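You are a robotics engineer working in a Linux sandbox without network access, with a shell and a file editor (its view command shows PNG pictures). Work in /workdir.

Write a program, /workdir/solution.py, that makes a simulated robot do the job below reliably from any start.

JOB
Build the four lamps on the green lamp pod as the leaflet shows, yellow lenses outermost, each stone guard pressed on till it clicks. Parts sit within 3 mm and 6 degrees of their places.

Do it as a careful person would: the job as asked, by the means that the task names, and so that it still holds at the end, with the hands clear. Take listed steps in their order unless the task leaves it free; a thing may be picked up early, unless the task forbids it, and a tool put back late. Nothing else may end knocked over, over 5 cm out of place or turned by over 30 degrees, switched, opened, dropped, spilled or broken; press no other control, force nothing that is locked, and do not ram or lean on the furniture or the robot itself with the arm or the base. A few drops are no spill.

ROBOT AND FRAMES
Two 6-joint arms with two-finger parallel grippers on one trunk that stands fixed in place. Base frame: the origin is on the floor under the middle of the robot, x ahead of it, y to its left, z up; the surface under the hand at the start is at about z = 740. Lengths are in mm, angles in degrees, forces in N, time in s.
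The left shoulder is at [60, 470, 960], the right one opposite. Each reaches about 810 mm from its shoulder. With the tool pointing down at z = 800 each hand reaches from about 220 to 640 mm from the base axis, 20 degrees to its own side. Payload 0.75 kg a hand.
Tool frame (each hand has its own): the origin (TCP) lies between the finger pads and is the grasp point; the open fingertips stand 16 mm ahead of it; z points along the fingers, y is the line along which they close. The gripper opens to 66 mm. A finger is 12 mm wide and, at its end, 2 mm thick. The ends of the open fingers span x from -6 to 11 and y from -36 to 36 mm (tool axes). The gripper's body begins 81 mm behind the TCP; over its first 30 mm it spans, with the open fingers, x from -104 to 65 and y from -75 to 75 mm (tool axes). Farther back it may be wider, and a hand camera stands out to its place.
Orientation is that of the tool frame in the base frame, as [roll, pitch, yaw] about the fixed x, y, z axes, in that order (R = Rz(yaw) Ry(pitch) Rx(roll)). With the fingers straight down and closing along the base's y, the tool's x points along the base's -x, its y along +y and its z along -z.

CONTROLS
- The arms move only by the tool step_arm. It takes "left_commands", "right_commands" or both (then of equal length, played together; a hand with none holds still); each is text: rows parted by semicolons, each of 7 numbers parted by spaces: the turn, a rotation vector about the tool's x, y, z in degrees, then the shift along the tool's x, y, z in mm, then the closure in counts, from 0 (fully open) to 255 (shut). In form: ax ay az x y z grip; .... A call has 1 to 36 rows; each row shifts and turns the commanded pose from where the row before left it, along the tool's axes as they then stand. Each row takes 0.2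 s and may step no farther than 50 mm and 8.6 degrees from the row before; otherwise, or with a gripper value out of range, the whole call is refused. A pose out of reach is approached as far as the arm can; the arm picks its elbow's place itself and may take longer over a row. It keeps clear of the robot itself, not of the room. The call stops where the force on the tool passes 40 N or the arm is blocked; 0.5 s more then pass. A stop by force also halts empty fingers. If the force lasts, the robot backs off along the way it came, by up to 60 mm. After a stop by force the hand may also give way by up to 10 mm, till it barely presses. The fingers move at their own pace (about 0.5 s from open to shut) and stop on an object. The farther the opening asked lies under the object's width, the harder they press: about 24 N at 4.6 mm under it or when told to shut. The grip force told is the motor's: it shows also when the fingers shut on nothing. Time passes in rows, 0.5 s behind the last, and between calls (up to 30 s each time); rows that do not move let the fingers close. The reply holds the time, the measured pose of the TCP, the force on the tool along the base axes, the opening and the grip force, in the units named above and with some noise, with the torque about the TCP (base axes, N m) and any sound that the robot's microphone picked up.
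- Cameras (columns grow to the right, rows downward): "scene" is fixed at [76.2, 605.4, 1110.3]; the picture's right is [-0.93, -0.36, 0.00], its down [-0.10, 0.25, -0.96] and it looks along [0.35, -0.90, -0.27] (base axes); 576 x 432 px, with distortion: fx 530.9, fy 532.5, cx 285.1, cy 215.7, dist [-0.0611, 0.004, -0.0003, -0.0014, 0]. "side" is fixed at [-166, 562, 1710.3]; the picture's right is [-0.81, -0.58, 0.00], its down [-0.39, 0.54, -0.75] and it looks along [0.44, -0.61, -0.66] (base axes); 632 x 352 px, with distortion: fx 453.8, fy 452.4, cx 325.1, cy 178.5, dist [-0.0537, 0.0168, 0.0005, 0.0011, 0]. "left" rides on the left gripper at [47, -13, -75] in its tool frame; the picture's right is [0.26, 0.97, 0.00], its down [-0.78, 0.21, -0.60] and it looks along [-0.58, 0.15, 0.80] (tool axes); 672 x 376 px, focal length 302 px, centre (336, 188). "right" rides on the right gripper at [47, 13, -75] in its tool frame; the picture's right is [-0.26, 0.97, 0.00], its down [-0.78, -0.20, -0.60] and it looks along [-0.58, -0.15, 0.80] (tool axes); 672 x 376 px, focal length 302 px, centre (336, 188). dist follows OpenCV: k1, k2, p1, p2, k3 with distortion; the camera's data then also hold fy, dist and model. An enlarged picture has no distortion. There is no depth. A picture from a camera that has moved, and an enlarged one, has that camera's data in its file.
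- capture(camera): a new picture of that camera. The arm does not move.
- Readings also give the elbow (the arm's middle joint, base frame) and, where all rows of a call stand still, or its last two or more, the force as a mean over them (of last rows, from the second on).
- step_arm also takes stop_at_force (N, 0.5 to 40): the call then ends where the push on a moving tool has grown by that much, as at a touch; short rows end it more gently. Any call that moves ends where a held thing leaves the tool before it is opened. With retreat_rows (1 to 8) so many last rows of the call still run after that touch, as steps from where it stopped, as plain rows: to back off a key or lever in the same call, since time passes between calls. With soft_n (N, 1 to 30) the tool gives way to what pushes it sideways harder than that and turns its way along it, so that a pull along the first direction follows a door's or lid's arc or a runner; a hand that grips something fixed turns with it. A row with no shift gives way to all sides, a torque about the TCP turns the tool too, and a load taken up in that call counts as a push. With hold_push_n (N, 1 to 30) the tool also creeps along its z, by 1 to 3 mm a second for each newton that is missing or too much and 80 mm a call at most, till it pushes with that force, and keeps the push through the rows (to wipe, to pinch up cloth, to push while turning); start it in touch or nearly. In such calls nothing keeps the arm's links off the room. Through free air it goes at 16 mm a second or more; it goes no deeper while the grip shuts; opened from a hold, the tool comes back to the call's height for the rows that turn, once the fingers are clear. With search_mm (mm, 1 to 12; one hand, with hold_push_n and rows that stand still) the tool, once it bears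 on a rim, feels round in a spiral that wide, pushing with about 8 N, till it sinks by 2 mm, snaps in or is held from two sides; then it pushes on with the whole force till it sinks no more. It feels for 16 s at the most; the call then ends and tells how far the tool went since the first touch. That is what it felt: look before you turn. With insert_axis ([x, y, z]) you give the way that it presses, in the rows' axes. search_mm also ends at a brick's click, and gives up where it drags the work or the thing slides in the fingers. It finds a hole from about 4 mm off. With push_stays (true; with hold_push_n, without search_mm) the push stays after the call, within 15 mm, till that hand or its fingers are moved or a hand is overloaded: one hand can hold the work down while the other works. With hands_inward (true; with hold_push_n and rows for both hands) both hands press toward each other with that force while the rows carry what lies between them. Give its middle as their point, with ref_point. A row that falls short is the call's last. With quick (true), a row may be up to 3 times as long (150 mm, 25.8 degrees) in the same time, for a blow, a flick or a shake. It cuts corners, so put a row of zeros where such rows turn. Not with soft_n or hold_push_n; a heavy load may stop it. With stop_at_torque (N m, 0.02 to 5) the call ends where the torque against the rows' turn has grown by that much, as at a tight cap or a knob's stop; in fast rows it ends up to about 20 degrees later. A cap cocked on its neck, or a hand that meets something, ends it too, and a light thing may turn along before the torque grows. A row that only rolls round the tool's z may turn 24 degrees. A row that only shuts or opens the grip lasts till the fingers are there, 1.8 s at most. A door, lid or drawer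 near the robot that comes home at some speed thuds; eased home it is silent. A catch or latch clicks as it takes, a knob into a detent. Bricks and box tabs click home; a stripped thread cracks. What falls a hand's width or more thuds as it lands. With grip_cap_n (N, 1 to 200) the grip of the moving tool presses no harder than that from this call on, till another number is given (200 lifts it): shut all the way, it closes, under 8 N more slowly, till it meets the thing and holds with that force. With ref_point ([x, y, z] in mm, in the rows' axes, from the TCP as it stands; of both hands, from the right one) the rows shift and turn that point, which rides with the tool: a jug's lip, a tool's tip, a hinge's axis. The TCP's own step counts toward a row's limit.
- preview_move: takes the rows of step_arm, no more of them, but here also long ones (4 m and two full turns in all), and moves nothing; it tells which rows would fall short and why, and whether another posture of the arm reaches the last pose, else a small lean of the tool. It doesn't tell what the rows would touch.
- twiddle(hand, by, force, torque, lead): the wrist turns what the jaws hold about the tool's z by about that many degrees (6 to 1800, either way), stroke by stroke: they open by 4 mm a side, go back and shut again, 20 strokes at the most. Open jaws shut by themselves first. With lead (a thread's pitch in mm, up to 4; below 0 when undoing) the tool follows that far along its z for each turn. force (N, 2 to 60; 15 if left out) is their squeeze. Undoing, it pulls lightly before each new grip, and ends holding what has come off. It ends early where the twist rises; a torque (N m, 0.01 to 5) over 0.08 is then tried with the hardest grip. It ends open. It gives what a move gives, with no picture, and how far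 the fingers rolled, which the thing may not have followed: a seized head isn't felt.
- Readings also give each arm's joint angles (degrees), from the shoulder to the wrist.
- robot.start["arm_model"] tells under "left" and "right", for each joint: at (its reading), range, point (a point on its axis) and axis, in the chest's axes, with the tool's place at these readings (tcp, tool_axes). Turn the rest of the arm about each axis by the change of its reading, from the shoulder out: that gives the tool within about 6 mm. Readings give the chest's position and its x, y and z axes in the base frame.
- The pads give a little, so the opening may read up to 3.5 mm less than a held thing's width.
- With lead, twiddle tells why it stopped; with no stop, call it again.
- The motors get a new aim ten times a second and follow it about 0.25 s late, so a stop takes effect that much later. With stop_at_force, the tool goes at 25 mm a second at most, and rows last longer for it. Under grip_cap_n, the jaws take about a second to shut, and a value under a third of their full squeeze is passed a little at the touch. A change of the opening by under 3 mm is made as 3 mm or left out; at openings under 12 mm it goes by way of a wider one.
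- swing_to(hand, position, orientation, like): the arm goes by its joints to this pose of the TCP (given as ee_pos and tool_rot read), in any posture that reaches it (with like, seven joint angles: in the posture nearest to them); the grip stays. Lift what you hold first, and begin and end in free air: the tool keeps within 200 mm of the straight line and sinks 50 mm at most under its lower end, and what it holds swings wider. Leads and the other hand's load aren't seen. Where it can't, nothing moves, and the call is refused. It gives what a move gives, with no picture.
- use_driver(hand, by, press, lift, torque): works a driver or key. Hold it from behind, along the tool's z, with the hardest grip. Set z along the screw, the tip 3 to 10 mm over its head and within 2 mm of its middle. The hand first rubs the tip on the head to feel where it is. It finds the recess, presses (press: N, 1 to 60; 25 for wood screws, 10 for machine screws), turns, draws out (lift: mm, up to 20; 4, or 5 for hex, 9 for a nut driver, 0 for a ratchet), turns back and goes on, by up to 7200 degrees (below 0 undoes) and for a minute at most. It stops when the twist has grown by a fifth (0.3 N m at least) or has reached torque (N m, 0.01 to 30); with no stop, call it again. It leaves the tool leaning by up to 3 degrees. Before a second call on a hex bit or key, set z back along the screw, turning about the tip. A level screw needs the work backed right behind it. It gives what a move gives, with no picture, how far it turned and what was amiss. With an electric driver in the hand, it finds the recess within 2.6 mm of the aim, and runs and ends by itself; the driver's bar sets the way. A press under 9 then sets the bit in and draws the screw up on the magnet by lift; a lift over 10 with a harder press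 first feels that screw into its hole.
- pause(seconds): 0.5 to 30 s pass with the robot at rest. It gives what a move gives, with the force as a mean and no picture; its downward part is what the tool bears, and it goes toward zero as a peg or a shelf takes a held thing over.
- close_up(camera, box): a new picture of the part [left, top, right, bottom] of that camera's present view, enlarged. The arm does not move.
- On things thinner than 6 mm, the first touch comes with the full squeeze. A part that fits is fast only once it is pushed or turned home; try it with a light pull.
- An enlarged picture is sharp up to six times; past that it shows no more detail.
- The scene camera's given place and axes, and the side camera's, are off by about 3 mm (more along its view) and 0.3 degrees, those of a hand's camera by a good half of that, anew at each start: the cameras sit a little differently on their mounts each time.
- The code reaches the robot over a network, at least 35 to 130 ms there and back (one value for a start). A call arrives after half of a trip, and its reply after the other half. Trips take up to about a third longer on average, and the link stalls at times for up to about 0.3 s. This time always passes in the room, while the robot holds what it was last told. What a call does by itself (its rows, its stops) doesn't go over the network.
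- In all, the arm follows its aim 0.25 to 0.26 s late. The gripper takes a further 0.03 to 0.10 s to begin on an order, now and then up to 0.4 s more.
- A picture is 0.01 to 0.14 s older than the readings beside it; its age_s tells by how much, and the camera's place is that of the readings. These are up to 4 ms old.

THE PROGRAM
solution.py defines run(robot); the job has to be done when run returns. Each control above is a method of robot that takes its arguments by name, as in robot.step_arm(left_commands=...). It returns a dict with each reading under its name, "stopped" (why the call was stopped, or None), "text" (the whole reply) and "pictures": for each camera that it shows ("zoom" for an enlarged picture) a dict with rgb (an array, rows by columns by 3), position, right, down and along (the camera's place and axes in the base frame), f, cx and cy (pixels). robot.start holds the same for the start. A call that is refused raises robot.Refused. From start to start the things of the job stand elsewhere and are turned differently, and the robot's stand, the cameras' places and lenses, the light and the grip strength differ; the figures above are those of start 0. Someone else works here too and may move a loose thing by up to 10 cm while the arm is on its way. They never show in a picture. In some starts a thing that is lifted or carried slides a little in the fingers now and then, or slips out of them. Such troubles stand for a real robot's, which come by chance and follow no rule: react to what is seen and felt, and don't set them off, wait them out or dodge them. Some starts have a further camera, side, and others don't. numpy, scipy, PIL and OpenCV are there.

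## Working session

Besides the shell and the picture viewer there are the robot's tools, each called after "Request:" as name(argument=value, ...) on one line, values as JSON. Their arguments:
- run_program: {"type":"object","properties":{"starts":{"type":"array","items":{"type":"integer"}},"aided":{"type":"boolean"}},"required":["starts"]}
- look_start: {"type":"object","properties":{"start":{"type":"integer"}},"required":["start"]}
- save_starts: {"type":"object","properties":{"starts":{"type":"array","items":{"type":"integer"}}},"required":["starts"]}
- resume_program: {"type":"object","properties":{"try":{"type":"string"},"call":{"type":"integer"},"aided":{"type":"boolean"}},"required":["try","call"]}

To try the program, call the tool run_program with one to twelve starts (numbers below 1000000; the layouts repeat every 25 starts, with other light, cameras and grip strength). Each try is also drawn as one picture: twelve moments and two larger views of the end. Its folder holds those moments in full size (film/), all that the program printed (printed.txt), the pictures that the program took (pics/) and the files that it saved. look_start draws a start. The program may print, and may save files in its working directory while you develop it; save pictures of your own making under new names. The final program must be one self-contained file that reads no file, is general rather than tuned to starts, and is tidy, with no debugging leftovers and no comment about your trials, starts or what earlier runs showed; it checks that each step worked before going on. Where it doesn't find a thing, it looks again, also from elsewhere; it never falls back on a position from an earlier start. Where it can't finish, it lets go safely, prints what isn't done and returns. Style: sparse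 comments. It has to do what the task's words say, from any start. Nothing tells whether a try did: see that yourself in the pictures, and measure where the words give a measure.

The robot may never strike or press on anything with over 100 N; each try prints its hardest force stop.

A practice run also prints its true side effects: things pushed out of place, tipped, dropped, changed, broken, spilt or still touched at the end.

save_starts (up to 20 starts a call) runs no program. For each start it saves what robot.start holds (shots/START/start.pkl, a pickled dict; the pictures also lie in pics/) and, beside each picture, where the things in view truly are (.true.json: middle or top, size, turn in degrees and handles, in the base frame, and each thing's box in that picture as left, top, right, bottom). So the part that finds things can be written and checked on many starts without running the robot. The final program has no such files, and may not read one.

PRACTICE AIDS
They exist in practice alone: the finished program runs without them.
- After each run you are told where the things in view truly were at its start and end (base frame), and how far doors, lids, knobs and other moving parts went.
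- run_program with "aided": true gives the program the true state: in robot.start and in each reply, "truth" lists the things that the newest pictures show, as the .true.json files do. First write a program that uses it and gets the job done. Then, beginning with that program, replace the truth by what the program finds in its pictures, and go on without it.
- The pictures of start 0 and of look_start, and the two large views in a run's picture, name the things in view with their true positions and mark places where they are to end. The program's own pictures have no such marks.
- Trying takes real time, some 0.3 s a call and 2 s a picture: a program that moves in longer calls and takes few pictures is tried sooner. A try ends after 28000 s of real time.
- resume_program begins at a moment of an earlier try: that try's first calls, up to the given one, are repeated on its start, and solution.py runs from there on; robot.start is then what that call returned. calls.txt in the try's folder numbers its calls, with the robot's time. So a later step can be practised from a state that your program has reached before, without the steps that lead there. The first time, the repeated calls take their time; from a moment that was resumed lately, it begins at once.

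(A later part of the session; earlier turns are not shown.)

```bash
cd /workdir && cat build.sh && wc -l dev/*.py && cat dev/a_geo.py dev/b_vis.py
```

```text
#!/bin/sh
cd /workdir
cat dev/a_geo.py dev/b_vis.py dev/c_arm.py dev/d_map.py dev/e_job.py > solution.py
[ "$1" = final ] || cat dev/dbg.py $2 >> solution.py
python -c "import ast;ast.parse(open('/workdir/solution.py').read())" && wc -l solution.py
   113 dev/a_geo.py
    53 dev/arm1.py
   318 dev/b_vis.py
    33 dev/base0.py
   236 dev/c_arm.py
    76 dev/d_map.py
    73 dev/dbg.py
    84 dev/e0.py
   100 dev/e1.py
    36 dev/e2.py
    70 dev/e3.py
    12 dev/e4.py
    14 dev/e5.py
    98 dev/e6.py
   117 dev/e7.py
   116 dev/e8.py
    45 dev/e9.py
   494 dev/e_job.py
    24 dev/kin.py
    34 dev/x1.py
  2146 total
import cv2
import numpy as np
from scipy.ndimage import binary_opening, distance_transform_edt, map_coordinates
from scipy.optimize import least_squares
from scipy.spatial.transform import Rotation

UP = np.array([0., 0., 1.])
TABLE = 740.
POD_TOP = TABLE + 20
POD_LENGTH = 218.
SOCKETS = np.array([-81., -27., 27., 81.])
JOINTS = [0, 1, 3, 4, 5, 6]
norm = np.linalg.norm


def rot(v):
    return cv2.Rodrigues(np.radians(np.asarray(v, float)))[0]


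def rotvec(R):
    return Rotation.from_matrix(R).as_rotvec(degrees=True)


def spin(angle):
    return rot([0, 0, angle])


def euler(angles):
    return Rotation.from_euler('xyz', angles, degrees=True).as_matrix()


def frame(p=(0, 0, 0), R=np.eye(3)):
    T = np.eye(4)
    T[:3, :3], T[:3, 3] = R, p
    return T


def twist(d):
    return frame(d[:3], rot(d[3:]))


def untwist(T):
    return np.r_[T[:3, 3], rotvec(T[:3, :3])]


def inv(T):
    return frame(-T[:3, 3] @ T[:3, :3], T[:3, :3].T)


def apply(T, X):
    return np.asarray(X) @ T[:3, :3].T + T[:3, 3]


def moved(T, d):
    return frame(T[:3, 3] + d, T[:3, :3])


def attitude(azimuth, lean):
    """Fingers down, their tips leaning out toward the azimuth."""
    return spin(azimuth) @ rot([0, 180 - lean, 0])


def heading(T):
    return np.degrees(np.arctan2(-T[0, 1], T[1, 1]))


def leaning(T):
    return np.degrees(np.arcsin(-T[2, 0]))


def tilt(T):
    return np.degrees(np.arccos(np.clip(T[2, 2], -1, 1)))


def ring(r, h, n=48):
    a = np.linspace(0, 2 * np.pi, n, endpoint=False)
    return np.c_[r * np.cos(a), r * np.sin(a), np.full(n, float(h))]


class Chain:
    def __init__(self, model, chest):
        self.at = np.array(model['at'])[JOINTS]
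        self.range = np.array(model['range'])[JOINTS]
        self.points = np.array(model['point'])[JOINTS] + chest
        axes = np.array(model['axis'])[JOINTS]
        self.axes = axes / norm(axes, axis=1)[:, None]
        self.tool = frame(np.array(model['tcp']) + chest, Rotation.from_matrix(np.array(model['tool_axes']).T).as_matrix())

    def links(self, q):
        T, axes, points = np.eye(4), [], []
        for a, p, d in zip(self.axes, self.points, q - self.at):
            axes.append(T[:3, :3] @ a)
            points.append(apply(T, p))
            R = rot(a * d)
            T = T @ frame(p - R @ p, R)
        return T @ self.tool, np.array(axes), np.array(points)

    def fk(self, q):
        return self.links(q)[0]

    def ik(self, goal, q):
        q = np.array(q, float)
        for _ in range(40):
            T, axes, points = self.links(q)
            jac = np.vstack([np.radians(np.cross(axes, T[:3, 3] - points)).T, axes.T])
            error = np.r_[goal[:3, 3] - T[:3, 3], rotvec(goal[:3, :3] @ T[:3, :3].T)]
            step = np.linalg.solve(jac.T @ jac + 1e-4 * np.eye(6), jac.T @ error)
            size = abs(step).max()
            q += step * min(1, 20 / max(size, 1e-9))
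            if size < 1e-3:
                break
        return q


# Colour weights whose sum falls across an edge from inside to outside; ANY takes either sense.
GAMMA = 2.2
ANY = (0, 0, 0)
DARK = (-.4, -.4, -.4)
RED = (1, 0, 0)
BLUE = (0, 0, 1)
AMBER = (.6, .2, -1)
BLACK = (.35, -1, -.1)
GREEN = (-1, .9, 0)


def silhouette(cloud, T, n):
    """Points and directions along the outline of a convex body at pose T."""
    cam = apply(T, cloud)
    flat = (cam[:, :2] / cam[:, 2:] * 1000).astype(np.float32)
    hull = cv2.convexHull(flat, returnPoints=False).ravel()
    hull = np.r_[hull, hull[0]]
    length = np.r_[0, np.cumsum(norm(np.diff(flat[hull], axis=0), axis=1))]
    at = np.linspace(0, length[-1], n, endpoint=False)
    X = np.column_stack([np.interp(at, length, cloud[hull, i]) for i in range(3)])
    return X, np.roll(X, -1, 0) - np.roll(X, 1, 0)


class Shape:
    """A body of revolution: its convex profile and further circles that show as edges."""

    def __init__(self, profile, contrast, circles, clear_up_to=99):
        self.contrast, self.circles, self.clear_up_to = contrast, circles, clear_up_to
        self.radius = max(r for r, h in profile)
        self.height = max(h for r, h in profile)
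        self.cloud = np.vstack([ring(r, h, 64) for r, h in profile])

    def outline(self, T):
        X, along = silhouette(self.cloud, T, 72)
        clear = X[:, 2] < self.clear_up_to
        parts = [(X[clear], along[clear], self.contrast)]
        eye = inv(T)[:3, 3]
        for r, h, near_only, contrast in self.circles:
            X = ring(r, h)
            if near_only:
                X = X[X[:, :2] @ eye[:2] > r * r + .25 * r * norm(eye[:2])]
            parts.append((X, np.cross(X, UP) * np.sign(eye[2] - h), contrast))
        return parts


class Flat:
    """Fixed edges, each as points, directions and contrast."""

    radius, height = 5, 10

    def __init__(self, parts):
        self.parts = parts

    def outline(self, T):
        return self.parts


class Pod:
    """The pod's body and its four places, each showing what was last put on it. Reflectors show too faintly to help."""

    CLOUD = np.vstack([X + np.sign(X) * [9.5, 92.5, 0] for X in
                       (ring(r, h, 64) @ spin(2.8) for r, h in ((15, -20), (15, -2.5), (14.25, -.75), (12.5, 0)))])

    def __init__(self, tops):
        self.tops = tops

    def outline(self, T):
        X, along = silhouette(self.CLOUD, T, 200)
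        parts = [(X[X[:, 2] > -12], along[X[:, 2] > -12], GREEN)]
        for y, kind in zip(SOCKETS, self.tops):
            offset = np.array([0, y, SEAT[kind]])
            if kind != 'reflector':
                parts += [(X + offset, along, contrast) for X, along, contrast in SHAPES[kind].outline(T @ frame(offset))]
        return parts


def finger_edges(width, side):
    """The tip's corners and the directions of the two edges that run back from them."""
    y = side * width / 2
    return (np.array([8.35, y + side * 2.6, 15.7]), np.array([.207, side * .414, -1]),
            np.array([8.35, y, 15.7]), np.array([-1.3, y, 15.8]), np.array([-.356, side * .097, -1]))


def finger_outline(width):
    parts = []
    for side in (-1, 1):
        outer, along_outer, near, far, along_far = finger_edges(width, side)
        for start, span, n, sense in ((outer, along_outer * 30, 24, 1), (far, along_far * 45, 24, -1), (near, far - near, 8, -1)):
            k = np.linspace(.15, .85, n)[:, None]
            parts.append((start + k * span, np.tile(span * sense * side, (n, 1)), DARK))
    return Flat(parts)


def finger_cloud(width, side, length=62):
    outer, along_outer, near, far, along_far = finger_edges(width, side)
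    inner = np.array([.207, side * .097, -1])
    back = np.array([-.356, side * .414, -1])
    return np.array([outer, near, far, outer + length * along_outer, near + length * inner,
                     far + length * along_far, far + length * back])


LENS = [(17.45, 0)] + [(r, 12 - 3 * (r / 17.45) ** 2) for r in (17.45, 15, 12, 8, 2)]
SHAPES = {
    'socket': Flat([(ring(15, 0), np.cross(ring(15, 0), UP), RED)]),
    'reflector': Shape([(14.5, 0), (14.95, .5), (14.95, 12.3), (14.3, 13)], ANY, [(14.3, 13, False, BLUE), (13.8, 13, False, DARK)], 11.5),
    'yellow': Shape(LENS, AMBER, [(17.45, 9, True, ANY)]),
    'white': Shape(LENS, ANY, [(17.45, 9, True, BLUE)]),
    'guard': Shape([(20.4, 0), (20.85, .5), (20.85, 20.5), (20.4, 21)], BLACK, [(15, 21, False, ANY)]),
}
# Heights of the parts' bases over the pod's top, and of the rims that the next part has to pass.
SEAT = {'socket': 0, 'reflector': 0, 'yellow': 6.5, 'white': 6.5, 'guard': 0}
RIM = {'socket': 9, 'reflector': 13, 'yellow': 15.5, 'white': 15.5}


class Fit:
    def __init__(self, view, local, cover, seen, cov, edges):
        self.local, self.cover, self.seen, self.cov, self.edges = local, cover, seen, cov, edges
        self.world = view.pose @ local
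        self.p = self.world[:3, 3]


class View:
    """One picture of a hand camera, with the camera's pose and what the fingers hide."""

    def __init__(self, picture, pose, q):
        self.pose, self.q = pose, q
        self.f = picture['f']
        self.centre = np.array([picture['cx'], picture['cy']]) - .5
        self.raw = picture['rgb']
        self.light = cv2.GaussianBlur((self.raw.astype(np.float32) / 255) ** GAMMA, (0, 0), .8)
        self.rgb = 255 * self.light ** (1 / GAMMA)
        self.size = np.array(self.raw.shape[1::-1])
        self.noise = 1.5 + 2 * np.median(norm(self.rgb[2:] - self.rgb[:-2], axis=2))
        self.hidden = np.zeros(self.raw.shape[:2], np.uint8)

    def hull(self, cloud):
        return cv2.convexHull(np.clip(self.project(cloud), -5000, 5000).astype(np.int32))

    def hide(self, cloud, margin):
        hull = self.hull(cloud)
        cv2.fillConvexPoly(self.hidden, hull, 1)
        cv2.polylines(self.hidden, [hull], True, 1, 2 * margin)

    def project(self, cam):
        return cam[..., :2] / np.maximum(cam[..., 2:], 1) * self.f + self.centre

    def pixel(self, X):
        return self.project(apply(inv(self.pose), X))

    def ground(self, uv, z):
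        uv = np.asarray(uv, float)
        rays = np.concatenate([(uv - self.centre) / self.f, np.ones_like(uv[..., :1])], -1) @ self.pose[:3, :3].T
        return self.pose[:3, 3] + rays * (z - self.pose[2, 3]) / np.minimum(rays[..., 2:], -.05)

    def visible(self, uv):
        inside = ((uv > 3) & (uv < self.size - 4)).all(-1)
        at = np.clip(uv, 0, self.size - 1).astype(int)
        return inside & (self.hidden[at[..., 1], at[..., 0]] == 0)

    def sample(self, uv, linear=False):
        uv = uv.astype(np.float32)
        return cv2.remap(self.light if linear else self.rgb, uv[..., 0], uv[..., 1], cv2.INTER_LINEAR, borderMode=cv2.BORDER_REPLICATE)

    def tones(self, uv=None):
        """Warmth, greenness and brightness, as logarithms."""
        rgb = self.rgb if uv is None else self.sample(uv[None])[0]
        return np.log(rgb + 4) @ np.array([[1, -1, 0], [0, 2, 1], [-1, -1, 0]], np.float32)

    def sharpen(self, uv, normal):
        """Edge points moved to where the light, which blurs linearly, changes most."""
        s = np.arange(-2, 2.1, .5)
        for _ in range(2):
            line = uv[:, None] + s[:, None] * normal[:, None]
            drop = self.sample(line - .5 * normal[:, None], True) - self.sample(line + .5 * normal[:, None], True)
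            drop = (drop * drop[:, 3:6].sum(1, keepdims=True)).sum(2)
            w = np.maximum(drop - .4 * drop.max(1, keepdims=True), 1e-12)
            uv = uv + normal * np.clip(w @ s / w.sum(1), -.6, .6)[:, None]
        return uv

    def strength(self, uv, normal, contrast, reach=1.):
        drop = self.sample(uv - reach * normal) - self.sample(uv + reach * normal)
        return np.where(contrast.any(-1), (drop * contrast).sum(-1), .7 * norm(drop, axis=-1))

    def outline(self, model, T):
        parts = model.outline(T)
        X = np.vstack([p[0] for p in parts])
        along = np.vstack([p[1] for p in parts])
        contrast = np.vstack([np.tile(p[2], (len(p[0]), 1)) for p in parts]).astype(np.float32)
        uv = self.project(apply(T, X))
        d = self.project(apply(T, X + .01 * along)) - uv
        return X, uv, np.c_[d[:, 1], -d[:, 0]] / (norm(d, axis=1)[:, None] + 1e-9), contrast

    def search(self, model, T, steps):
        """The best supported of the poses T @ step."""
        X, _, normal, contrast = self.outline(model, T)
        poses, scores = T @ steps, []
        for batch in np.array_split(poses, 1 + len(poses) // 4000):
            uv = self.project(X @ batch[:, :3, :3].transpose(0, 2, 1) + batch[:, None, :3, 3])
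            edge = np.maximum(self.strength(uv, normal, contrast, 2.), 0)
            scores.append(np.where(self.visible(uv), edge / (edge + 3 * self.noise), .3).mean(1))
        return poses[np.concatenate(scores).argmax()]

    def fit(self, model, prior, sigma, start=None, ranges=(6, 4, 2.5, 2)):
        """Pull the model's outline onto the edges. Poses are in the camera's frame; sigma is in the body's."""
        T = prior if start is None else start
        weight = np.diag(np.asarray(sigma, float) ** -2)
        for reach in ranges:
            X, uv, normal, contrast = self.outline(model, T)
            shown = self.visible(uv)
            s = np.arange(-reach - 1.5, reach + 1.6, .5)
            line = uv[:, None] + s[:, None] * normal[:, None]
            edge = self.strength(line, normal[:, None], contrast[:, None]) * self.visible(line)
            peak = (edge[:, 1:-1] >= edge[:, :-2]) & (edge[:, 1:-1] > edge[:, 2:]) & (edge[:, :-2] * edge[:, 2:] > 0)
            merit = np.sqrt(np.maximum(edge[:, 1:-1], 0)) * peak * np.exp(-.5 * (s[1:-1] / reach) ** 2)
            i, rows = merit.argmax(1) + 1, np.arange(len(X))
            b = edge[rows, i]
            found = shown & (merit.max(1) > 0) & (b > self.noise)
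            target = self.sharpen(line[rows, i], normal)
            X, normal, target, trust = X[found], normal[found], target[found], (b / (b + 2 * self.noise))[found]

            def gaps(pose):
                return ((self.project(apply(pose, X)) - target) * normal).sum(1)

            for scale in (reach, reach / 2, reach / 4):
                gap = gaps(T)
                jac = np.column_stack([(gaps(T @ twist(d)) - gap) / .01 for d in .01 * np.eye(6)])
                w = trust / (1 + (gap / scale) ** 2) ** 2
                cov = np.linalg.inv(jac.T * w @ jac + weight)
                T = T @ twist(-cov @ (jac.T * w @ gap + weight @ untwist(inv(prior) @ T)))
        good = abs(gaps(T)) < 1
        return Fit(self, T, good.sum() / max(shown.sum(), 1), shown.mean(), cov, (uv[shown], target[good]))

    def match(self, model, T, steps, sigma):
        return self.fit(model, self.search(model, T, steps), sigma)


def grid(*spans):
    """Poses over all combinations of (half range, step) along and about the axes."""
    axes = [np.arange(-round(r / s), round(r / s) + 1) * s for r, s in spans] + [[0]] * (6 - len(spans))
    d = np.stack(np.meshgrid(*axes), -1).reshape(-1, 6)
    steps = np.tile(np.eye(4), (len(d), 1, 1))
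    steps[:, :3, :3] = Rotation.from_rotvec(d[:, 3:], degrees=True).as_matrix()
    steps[:, :3, 3] = d[:, :3]
    return steps


def find_pod(view):
    """The rough pose of the nearest green bar of the pod's size that lies on wood, and that wood's colour."""
    r, g, b = view.rgb.transpose(2, 0, 1)
    green = ((g > 1.25 * r + 3) & (g > 1.05 * b)).astype(np.uint8)
    green = cv2.morphologyEx(green, cv2.MORPH_CLOSE, np.ones((3, 3)))
    found = []
    for contour in cv2.findContours(green, cv2.RETR_EXTERNAL, cv2.CHAIN_APPROX_NONE)[0]:
        centre, sides, turn = cv2.minAreaRect(view.ground(contour[:, 0], TABLE + 11)[:, :2].astype(np.float32))
        scale = max(sides) / POD_LENGTH
        if .85 < scale < 1.2 and 42 < min(sides) / scale < 90 and view.visible(contour[:, 0]).mean() > .96:
            turn = (turn + 90 * (sides[0] > sides[1]) + 90) % 180 - 90
            eye = view.pose[:3, 3]
            T = frame(eye + (np.r_[centre, TABLE + 11] - eye) / scale + 9 * UP, spin(turn))
            around = np.array([[x, y, -20] for x in (-60, -50, -40, 55) for y in range(-110, 111, 10)])
            wood = np.median(view.tones(view.pixel(apply(T, around))), 0)[:2]
            if wood[0] > .15:
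                found.append((T, wood))
    return min(found, key=lambda f: f[0][0, 3], default=(None, None))


class Sorting:
    """A view's pixels sorted by colour, as told against the table's."""

    def __init__(self, view, wood):
        self.view = view
        tone = view.tones()
        like = (abs(tone[..., :2] - wood) < [.13, .1]).all(2) & (view.hidden == 0) & (view.rgb[..., 1] > 50)
        warm, green, bright = (tone - (np.median(tone[like], 0) if like.any() else [*wood, 5])).transpose(2, 0, 1)
        self.bare = (abs(warm) < .14) & (abs(green) < .1) & (bright > -.65) & (bright < .4)
        self.amber = (warm > .45) & (green > 0)
        self.dark = (bright < -.45) & (warm < .2) & (green < .2) & ~self.bare
        self.pale = (bright > -.45) & (warm < -.1) & (green < .2)

    def share(self, mask, X):
        uv = self.view.pixel(X)
        at = uv[self.view.visible(uv)].round().astype(int)
        return mask[at[:, 1], at[:, 0]].mean() if len(at) else 0

    def kind_at(self, T):
        """What the colours say that a part at pose T is."""
        top = apply(T, np.vstack([ring(r, 11, 24) for r in (3, 6, 9, 12)]))
        if self.share(self.amber, top) > .65:
            return 'yellow'
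        if self.share(self.dark, top) > .65:
            return 'guard'
        bright = self.view.tones(self.view.pixel(top))[:, 2]
        pale, mottled = self.share(self.pale, top), np.median(abs(bright - np.roll(bright, 3))) > .05
        return 'reflector' if mottled and pale > .3 else 'white' if pale > .8 else None

    def blobs(self):
        """Where on the table patches of about a part's size lie."""
        view, found = self.view, []
        for mask in (~self.bare, self.amber, self.dark, self.pale):
            mask = cv2.morphologyEx((mask & (view.hidden == 0)).astype(np.uint8), cv2.MORPH_CLOSE, np.ones((3, 3)))
            for contour in cv2.findContours(mask, cv2.RETR_LIST, cv2.CHAIN_APPROX_NONE)[0]:
                centre, sides, _ = cv2.minAreaRect(view.ground(contour[:, 0], TABLE + 9)[:, :2].astype(np.float32))
                if min(sides) > 20 and max(sides) < 80 and all(norm(centre - p[:2]) > 8 for p in found):
                    found.append(np.r_[centre, TABLE])
        return found

    def identify(self, p):
        """The kind and place of the loose part near p, or None."""
        view, kind = self.view, self.kind_at(frame(p))
        if kind:
            shape = SHAPES[kind]
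            start = view.search(shape, inv(view.pose) @ frame(p), grid((6, 1), (6, 1)))
            fit = view.fit(shape, start, [5, 5, 5, 1, 1, .01], ranges=(3, 2, 1.5))
            cover = fit.cover + .3 * (kind == 'reflector')
            free = max(self.share(self.bare, fit.p + ring(shape.radius + gap, 4)) for gap in (14, 22))
            if fit.seen > .75 and min(cover, free) > .55 and cover + free > 1.4:
                return kind, fit.p
```

```bash
cd /workdir && cat dev/c_arm.py dev/d_map.py
```

```text
class Upset(Exception):
    """A step did not go as meant and has to be tried anew."""


def block(*spans):
    return np.stack(np.meshgrid(*[np.linspace(*span) for span in spans]), -1).reshape(-1, 3)


def hand_cloud(width):
    """Points on the fingers, the rail, the camera and the bracket."""
    fingers = [finger_cloud(width, side, length)[3:] for side in (-1, 1) for length in range(0, 67, 5)]
    return np.vstack(fingers + [block((-35, 35, 4), (-75, 75, 9), (-111, -81, 2)), block((38, 65, 3), (-30, 30, 4), (-95, -68, 2)),
                                block((-104, -50, 3), (-28, 28, 3), (-150, -98, 2))])


def fingertip(lean):
    """The middle between the lowest corners of the fingertips."""
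    return np.array([np.clip(3.5 + lean, -1.3, 8.35), 0, 15.7])


class Arm:
    """Moves one arm in a frame that is calibrated on what its camera sees."""

    STIFFNESS = np.array([43, 245, 227, 78, 37, 10.4])
    FRICTION = np.array([.3, .65, .4, .15, .15, .3])
    SAG = np.array([0, -.9, -.55, 0, 0, 0])
    MIDDLE = np.array([0, 30, 75, 0, 65, 0.])
    # Joint offsets, joint gains, shift of the whole arm, shift and turn of the hand.
    SIGMA = np.r_[[3.] * 6, [.01] * 6, 1, 1, 4, 1, 1, 1, .2, .2, .2]

    def __init__(self, robot, side):
        self.robot, self.side = robot, side
        self.sign = 1 if side == 'right' else -1
        self.chain = Chain(robot.start['arm_model'][side], np.array(robot.start['chest position']))
        self.shoulder = self.chain.points[1]
        self.clicks = 0
        self.read(robot.start)
        self.sag, self.sense = self.SAG.copy(), np.zeros(6)
        self.aim, self.grip, self.in_step = self.q + self.sag, 0, False
        self.stated_mount = inv(self.reading) @ self.camera_of(robot.start['pictures'][side])
        self.mount = frame([47.1, 12.5 * self.sign, -75.5], euler([-36.6, 0, 90 + 14.85 * self.sign]))
        self.model, self.sights, self.wood = np.zeros(21), [], None
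        self.kind = self.held = None
        self.home = frame([280, -450 * self.sign, 940], attitude(0, 0))

    @staticmethod
    def camera_of(picture):
        R = Rotation.from_matrix(np.array([picture['right'], picture['down'], picture['along']]).T).as_matrix()
        return frame(picture['position'], R)

    def read(self, reply):
        key = self.side + '_'
        self.reading, self.angles = frame(reply[key + 'ee_pos'], euler(reply[key + 'tool_rot'])), reply[key + 'joint angles']
        self.q = self.chain.ik(self.reading, np.array(self.angles)[JOINTS])
        self.width, self.force = reply[key + 'width'], np.array(reply[key + 'force'])
        self.clicks += 'snap' in str(reply.get('heard'))

    def true_pose(self, q, model=None):
        m = self.model if model is None else model
        return moved(self.chain.fk(q + m[:6] + m[6:12] * (q - self.MIDDLE)), m[12:15]) @ twist(m[15:21])

    @property
    def pose(self):
        return self.true_pose(self.q)

    def azimuth(self, p):
        return np.degrees(np.arctan2(p[1] - self.shoulder[1], p[0] - self.shoulder[0]))

    def joints_for(self, T):
        m, az = self.model, self.azimuth(T[:3, 3])
        turn = (az - heading(T) + 180) % 360 - 180
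        q = self.chain.ik(moved(T @ inv(twist(m[15:])), -m[12:15]), [self.sign * az, 25, 85, 0, 70, self.sign * turn])
        return (q - m[:6] + m[6:12] * self.MIDDLE) / (1 + m[6:12])

    def margin(self, T):
        """How many degrees the joints keep from their limits at this pose; negative if out of reach."""
        q = self.joints_for(T)
        if norm(untwist(inv(T) @ self.true_pose(q))) > .5:
            return -99
        bend = q[4] * np.cos(np.radians(q[3]))
        return min((q - self.chain.range[:, 0]).min(), (self.chain.range[:, 1] - q).min(), q[2] - 8, bend - 12)

    def at_height(self, q, z):
        """The joints q with the arm swung up or down till the tool is at height z."""
        swing = np.array([0, 1, 0, 0, -1, 0])
        for _ in range(2):
            now = self.true_pose(q)[2, 3]
            q = q + swing * (z - now) / (self.true_pose(q + swing)[2, 3] - now)
        return q

    def send(self, aims, hold=0, step=40):
        """Give the motors these joint angles, one after the other."""
        rows = []
        for aim in aims:
            aim = np.clip(aim, self.chain.range[:, 0] + .3, self.chain.range[:, 1] - .3)
            d = untwist(inv(self.chain.fk(self.aim)) @ self.chain.fk(aim))
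            n = int(max(1, np.ceil(norm(d[:3]) / step), np.ceil(norm(d[3:]) / 7)))
            poses = [self.chain.fk(q) for q in np.linspace(self.aim, aim, n + 1)]
            rows += [np.roll(untwist(inv(a) @ b), 3) for a, b in zip(poses, poses[1:])]
            self.aim = aim
        rows += [np.zeros(6)] * hold
        for i in range(0, len(rows), 36):
            text = ';'.join(' '.join('%.4f' % v for v in row) + ' %d' % self.grip for row in rows[i:i + 36])
            reply = self.robot.step_arm(**{self.side + '_commands': text})
            self.read(reply)
            if reply['stopped'] or any('out of reach' in key for key in reply):
                self.aim, self.in_step = self.q + self.sag, False
                raise Upset('the %s arm stopped: %s' % (self.side, reply['stopped'] or 'out of reach'))

    def get_in_step(self):
        """Set the robot's commanded pose, from which the rows count, to a known one."""
        T = self.chain.fk(self.aim)
        angles = Rotation.from_matrix(T[:3, :3]).as_euler('xyz', degrees=True)
        self.read(self.robot.swing_to(hand=self.side, position=T[:3, 3].tolist(), orientation=angles.tolist(), like=list(self.angles)))
        self.in_step = True

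    def follow(self, path, hold=0):
        """Go through joint poses, allowing for sag and for the friction that each joint meets on its way."""
        aims = []
        for q, before in zip(path, [self.q, *path]):
            self.sense = np.clip(self.sense + (q - before) / .1, -1, 1)
            aims.append(q + self.sag + self.FRICTION * self.sense)
        self.send(aims, hold)

    def shift(self, d, **options):
        self.send([self.chain.ik(moved(self.chain.fk(self.aim), d), self.aim)], **options)

    def set_grip(self, width):
        self.grip = int(np.clip(round(255 * (1 - width / 66)), 0, 255))

    def open_to(self, width):
        self.set_grip(width)
        self.send([], hold=5)

    def rise(self, height):
        self.follow([self.chain.ik(moved(self.reading, h * UP), self.q) for h in (1, 2.5, 5, 9, 15, 25, height) if h <= height])

    def run_up(self, T):
        """The way by which a glide comes to T, per unit."""
        return spin(self.azimuth(T[:3, 3])) @ [-8, -8, 8]

    def glide(self, T):
        """Come to a pose slowly and with every joint moving its usual way, and learn the sag from what is left."""
        back = self.run_up(T)
        path = [moved(self.pose, 10 * UP)] if norm(self.pose[:3, 3] - T[:3, 3]) < 10 else []
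        path += [moved(T, k * back) for k in (1.5, 1, .6, .35, .2, .1, .05, 0)]
        self.follow([self.joints_for(pose) for pose in path], hold=2)
        self.sag += .7 * (self.SAG + np.clip(self.aim - self.q - self.FRICTION * self.sense - self.SAG, -1.8, 1.8) - self.sag)

    def settle(self, T, point=(0, 0, 0), tolerance=1.5):
        """Bring a point of the tool to where it lies at pose T."""
        for _ in range(4):
            self.glide(T)
            error = apply(T, point) - apply(self.pose, point)
            if norm(error[:2]) < tolerance and abs(error[2]) < 2 * tolerance:
                return
        if norm(error) > 5:
            raise Upset('the hand did not reach its place')

    def lag(self):
        """How far the joints now trail their aims, as long as the tool is free."""
        usual = self.sag + self.FRICTION * self.sense
        return np.clip(self.aim - self.q, usual - self.FRICTION, usual + self.FRICTION)

    def bear(self, T, point, push, lag, **options):
        """Aim so that the soft joints, held at pose T, push a point of the tool straight down."""
        q = self.joints_for(T)
        tool, axes, points = self.chain.links(q)
        torque = np.cross(axes, (apply(tool, point) - points) / 1000) @ (-push * UP)
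        self.send([q + lag + np.degrees(torque / self.STIFFNESS)], **options)

    def look(self, at=None, zoom=1.):
        """A picture, or an enlarged one round a point."""
        if at is None:
            reply, name = self.robot.capture(camera=self.side), self.side
        else:
            cam = apply(inv(self.pose @ self.mount), at)
            full, half = np.array([672, 376]), np.array([336, 188]) / max(zoom, 1)
            centre = np.clip(cam[:2] / cam[2] * 301.5 + full / 2, half, full - half)
            box = [int(round(v)) for v in np.r_[centre - half, centre + half]]
            reply, name = self.robot.close_up(camera=self.side, box=box), 'zoom'
        picture = reply['pictures'][name]
        self.clicks += 'snap' in str(reply.get('heard'))
        self.reading = self.camera_of(picture) @ inv(self.stated_mount)
        self.q = self.chain.ik(self.reading, self.q)
        view = View(picture, self.pose @ self.mount, self.q)
        for side in (-1, 1):
            view.hide(apply(inv(self.mount), finger_cloud(self.width, side)), 3)
        return view

    def viewpoint(self, target, distance, azimuth, lean, above):
        """The tool's pose that shows the target so many degrees above the picture's middle."""
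        R = attitude(azimuth, lean)
        ray = np.array([0, -np.sin(np.radians(above)), np.cos(np.radians(above))]) * distance
        return frame(target - R @ apply(self.mount, ray), R)

    def shows(self, T, X):
        """Which points of the table the camera has well in view at this pose, with the fingers open."""
        cam = apply(inv(T @ self.mount), X)
        u, v = (cam[:, :2] / np.maximum(cam[:, 2:], 1) * 302 + [336, 188]).T
        free = (u > 20) & (u < 652) & (v > 20) & (v < 356)
        for side in (-1, 1):
            finger = apply(inv(self.mount), finger_cloud(66, side))
            hull = cv2.convexHull((finger[:, :2] / np.maximum(finger[:, 2:], 1) * 302 + [336, 188]).astype(np.float32))
            free[free] = [cv2.pointPolygonTest(hull, point, True) < -20 for point in zip(u[free], v[free])]
        height = apply(T, self.mount[:3, 3])[2] - TABLE
        return free & (norm(cam, axis=1) < min(1.55 * height, 600))

    def measure_mount(self):
        """Find from the open fingers how the camera sits on the hand."""
        view, model, prior = self.look(), finger_outline(self.width), inv(self.mount)
        view.hidden[:] = 0
        fit = view.fit(model, prior, [2, 2, 2, .12, .12, .12], view.search(model, prior, grid((5, .5), (5, .5), (6, 1.5))))
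        if fit.cover > .6:
            self.mount = inv(fit.local)
        return fit.cover > .6

    def calibrate(self, view, fit, pod, free):
        """Fit the joints' errors, and the pod's place if free, to all sightings of it. Returns the pod's pose."""
        cov = fit.cov * .25 + np.diag([.3, .3, .3, .15, .15, .15]) ** 2
        self.sights.append((view.q, fit.local, np.linalg.cholesky(np.linalg.inv(cov)).T))

        def place(x):
            return pod @ twist([x[21], x[22], 0, 0, 0, x[23]])

        def errors(x):
            out = [x[:21] / self.SIGMA, x[21:] / ([50, 50, 10] if free else [.5, .5, .2])]
            for q, local, root in self.sights:
                out.append(root @ untwist(inv(self.true_pose(q, x[:21]) @ self.mount @ local) @ place(x)))
            return np.concatenate(out)

        x = least_squares(errors, np.r_[self.model, 0, 0, 0], x_scale=np.r_[self.SIGMA, 3, 3, 1], loss='soft_l1', f_scale=2, max_nfev=25).x
        self.model = x[:21]
        return place(x) if free else pod


class Part:
    def __init__(self, kind, p):
        self.kind, self.p, self.misses = kind, p, 0


class Table:
    """What is known of the table: where it is bare, the loose parts, and the pod with its lamps."""

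    STEP = 5
    PLATFORM_FRONT, PLATFORM_HEIGHT = 175, 90

    def __init__(self, pod):
        self.pod, self.tops, self.parts = pod, ['socket'] * 4, []
        self.origin = np.array([100, pod[1, 3] - 560, TABLE])
        shape = (int(pod[0, 3] + 150) // self.STEP, 1160 // self.STEP)
        self.cells = self.origin + self.STEP * np.dstack([*np.indices(shape), np.zeros(shape)])
        self.bare = np.zeros(shape, bool)
        self.measure_room()

    def socket(self, k):
        return apply(self.pod, [0, SOCKETS[k], 0])

    def off_pod(self, X):
        local = apply(inv(self.pod), X)
        return np.maximum(abs(local[..., :2]) - [25, POD_LENGTH / 2], 0)

    def in_work_area(self, X):
        d = X - self.pod[:3, 3]
        return (X[..., 0] > self.PLATFORM_FRONT) & (d[..., 0] < 120) & (abs(d[..., 1]) < 400)

    def note(self, sorting):
        view = sorting.view
        self.parts = [part for part in self.parts if not view.visible(view.pixel(part.p + ring(12, 5, 8))).all()
                      or sorting.share(sorting.bare, part.p + ring(7, 7)) < .7]
        for p in sorting.blobs():
            found = self.in_work_area(p) and norm(self.off_pod(p)) > 8 and sorting.identify(p)
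            if found:
                self.parts = [part for part in self.parts if norm((part.p - found[1])[:2]) > 20] + [Part(*found)]
        clear = sorting.bare.astype(np.uint8)
        for cloud in [part.p + 1.25 * SHAPES[part.kind].cloud for part in self.parts] + [apply(self.pod, block((-42, 42, 2), (-116, 116, 2), (-20, 12, 2)))]:
            cv2.fillConvexPoly(clear, view.hull(apply(inv(view.pose), cloud)), 1)
        uv = view.pixel(self.cells)
        at = np.clip(uv, 0, view.size - 1).astype(int)
        self.bare |= view.visible(uv) & (clear[at[..., 1], at[..., 0]] > 0)

    def measure_room(self):
        """Distances from whatever is not table. Behind the pod that is taken to rise like the leaflets."""
        x = self.cells[..., 0]
        unknown = binary_opening(~self.bare, np.ones((2, 2)))
        behind = x - np.maximum.accumulate(np.where(unknown, self.pod[0, 3] + 45, np.maximum(x, self.pod[0, 3] + 45)))
        height = unknown * np.clip(2.9 * behind, 50, 280)
        gap = (np.cumsum(self.bare, 0) == 0) & (x < self.cells[self.bare][:, 0].min(initial=np.inf) + 20) & self.bare.any(0)
        height[gap] = 0
        height[x <= self.PLATFORM_FRONT] = self.PLATFORM_HEIGHT
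        solid = (self.STEP * np.arange(70) <= height[..., None]) & (height[..., None] > 0)
        self.room = distance_transform_edt(~solid) * self.STEP

    def clearance(self, X, but=None):
        """The least distance of points from things, leaving out a loose part, or a lamp and the pod."""
        gaps = [map_coordinates(self.room, ((X - self.origin) / self.STEP).T, order=1, mode='nearest').min() - 5]
        stands = [(part.kind, part.p) for part in self.parts if part is not but]
        stands += [(kind, self.socket(k) + SEAT[kind] * UP) for k, kind in enumerate(self.tops) if k != but]
        for kind, p in stands:
            beside, over = norm(X[:, :2] - p[:2], axis=1) - SHAPES[kind].radius, X[:, 2] - p[2] - SHAPES[kind].height
            gaps.append(np.maximum(beside, over).min())
        if but not in range(4):
            gaps.append(np.maximum(norm(self.off_pod(X), axis=1), X[:, 2] - POD_TOP).min())
        return min(gaps)

    def free_spots(self, near):
        """Places to set a part down, nearest first."""
        inner = distance_transform_edt(self.bare)[::4, ::4] * self.STEP > 45
        spots = [p for p in self.cells[::4, ::4][inner] if self.in_work_area(p) and self.clearance(p[None]) > 45]
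        return sorted(spots, key=lambda p: norm(p - near))
```

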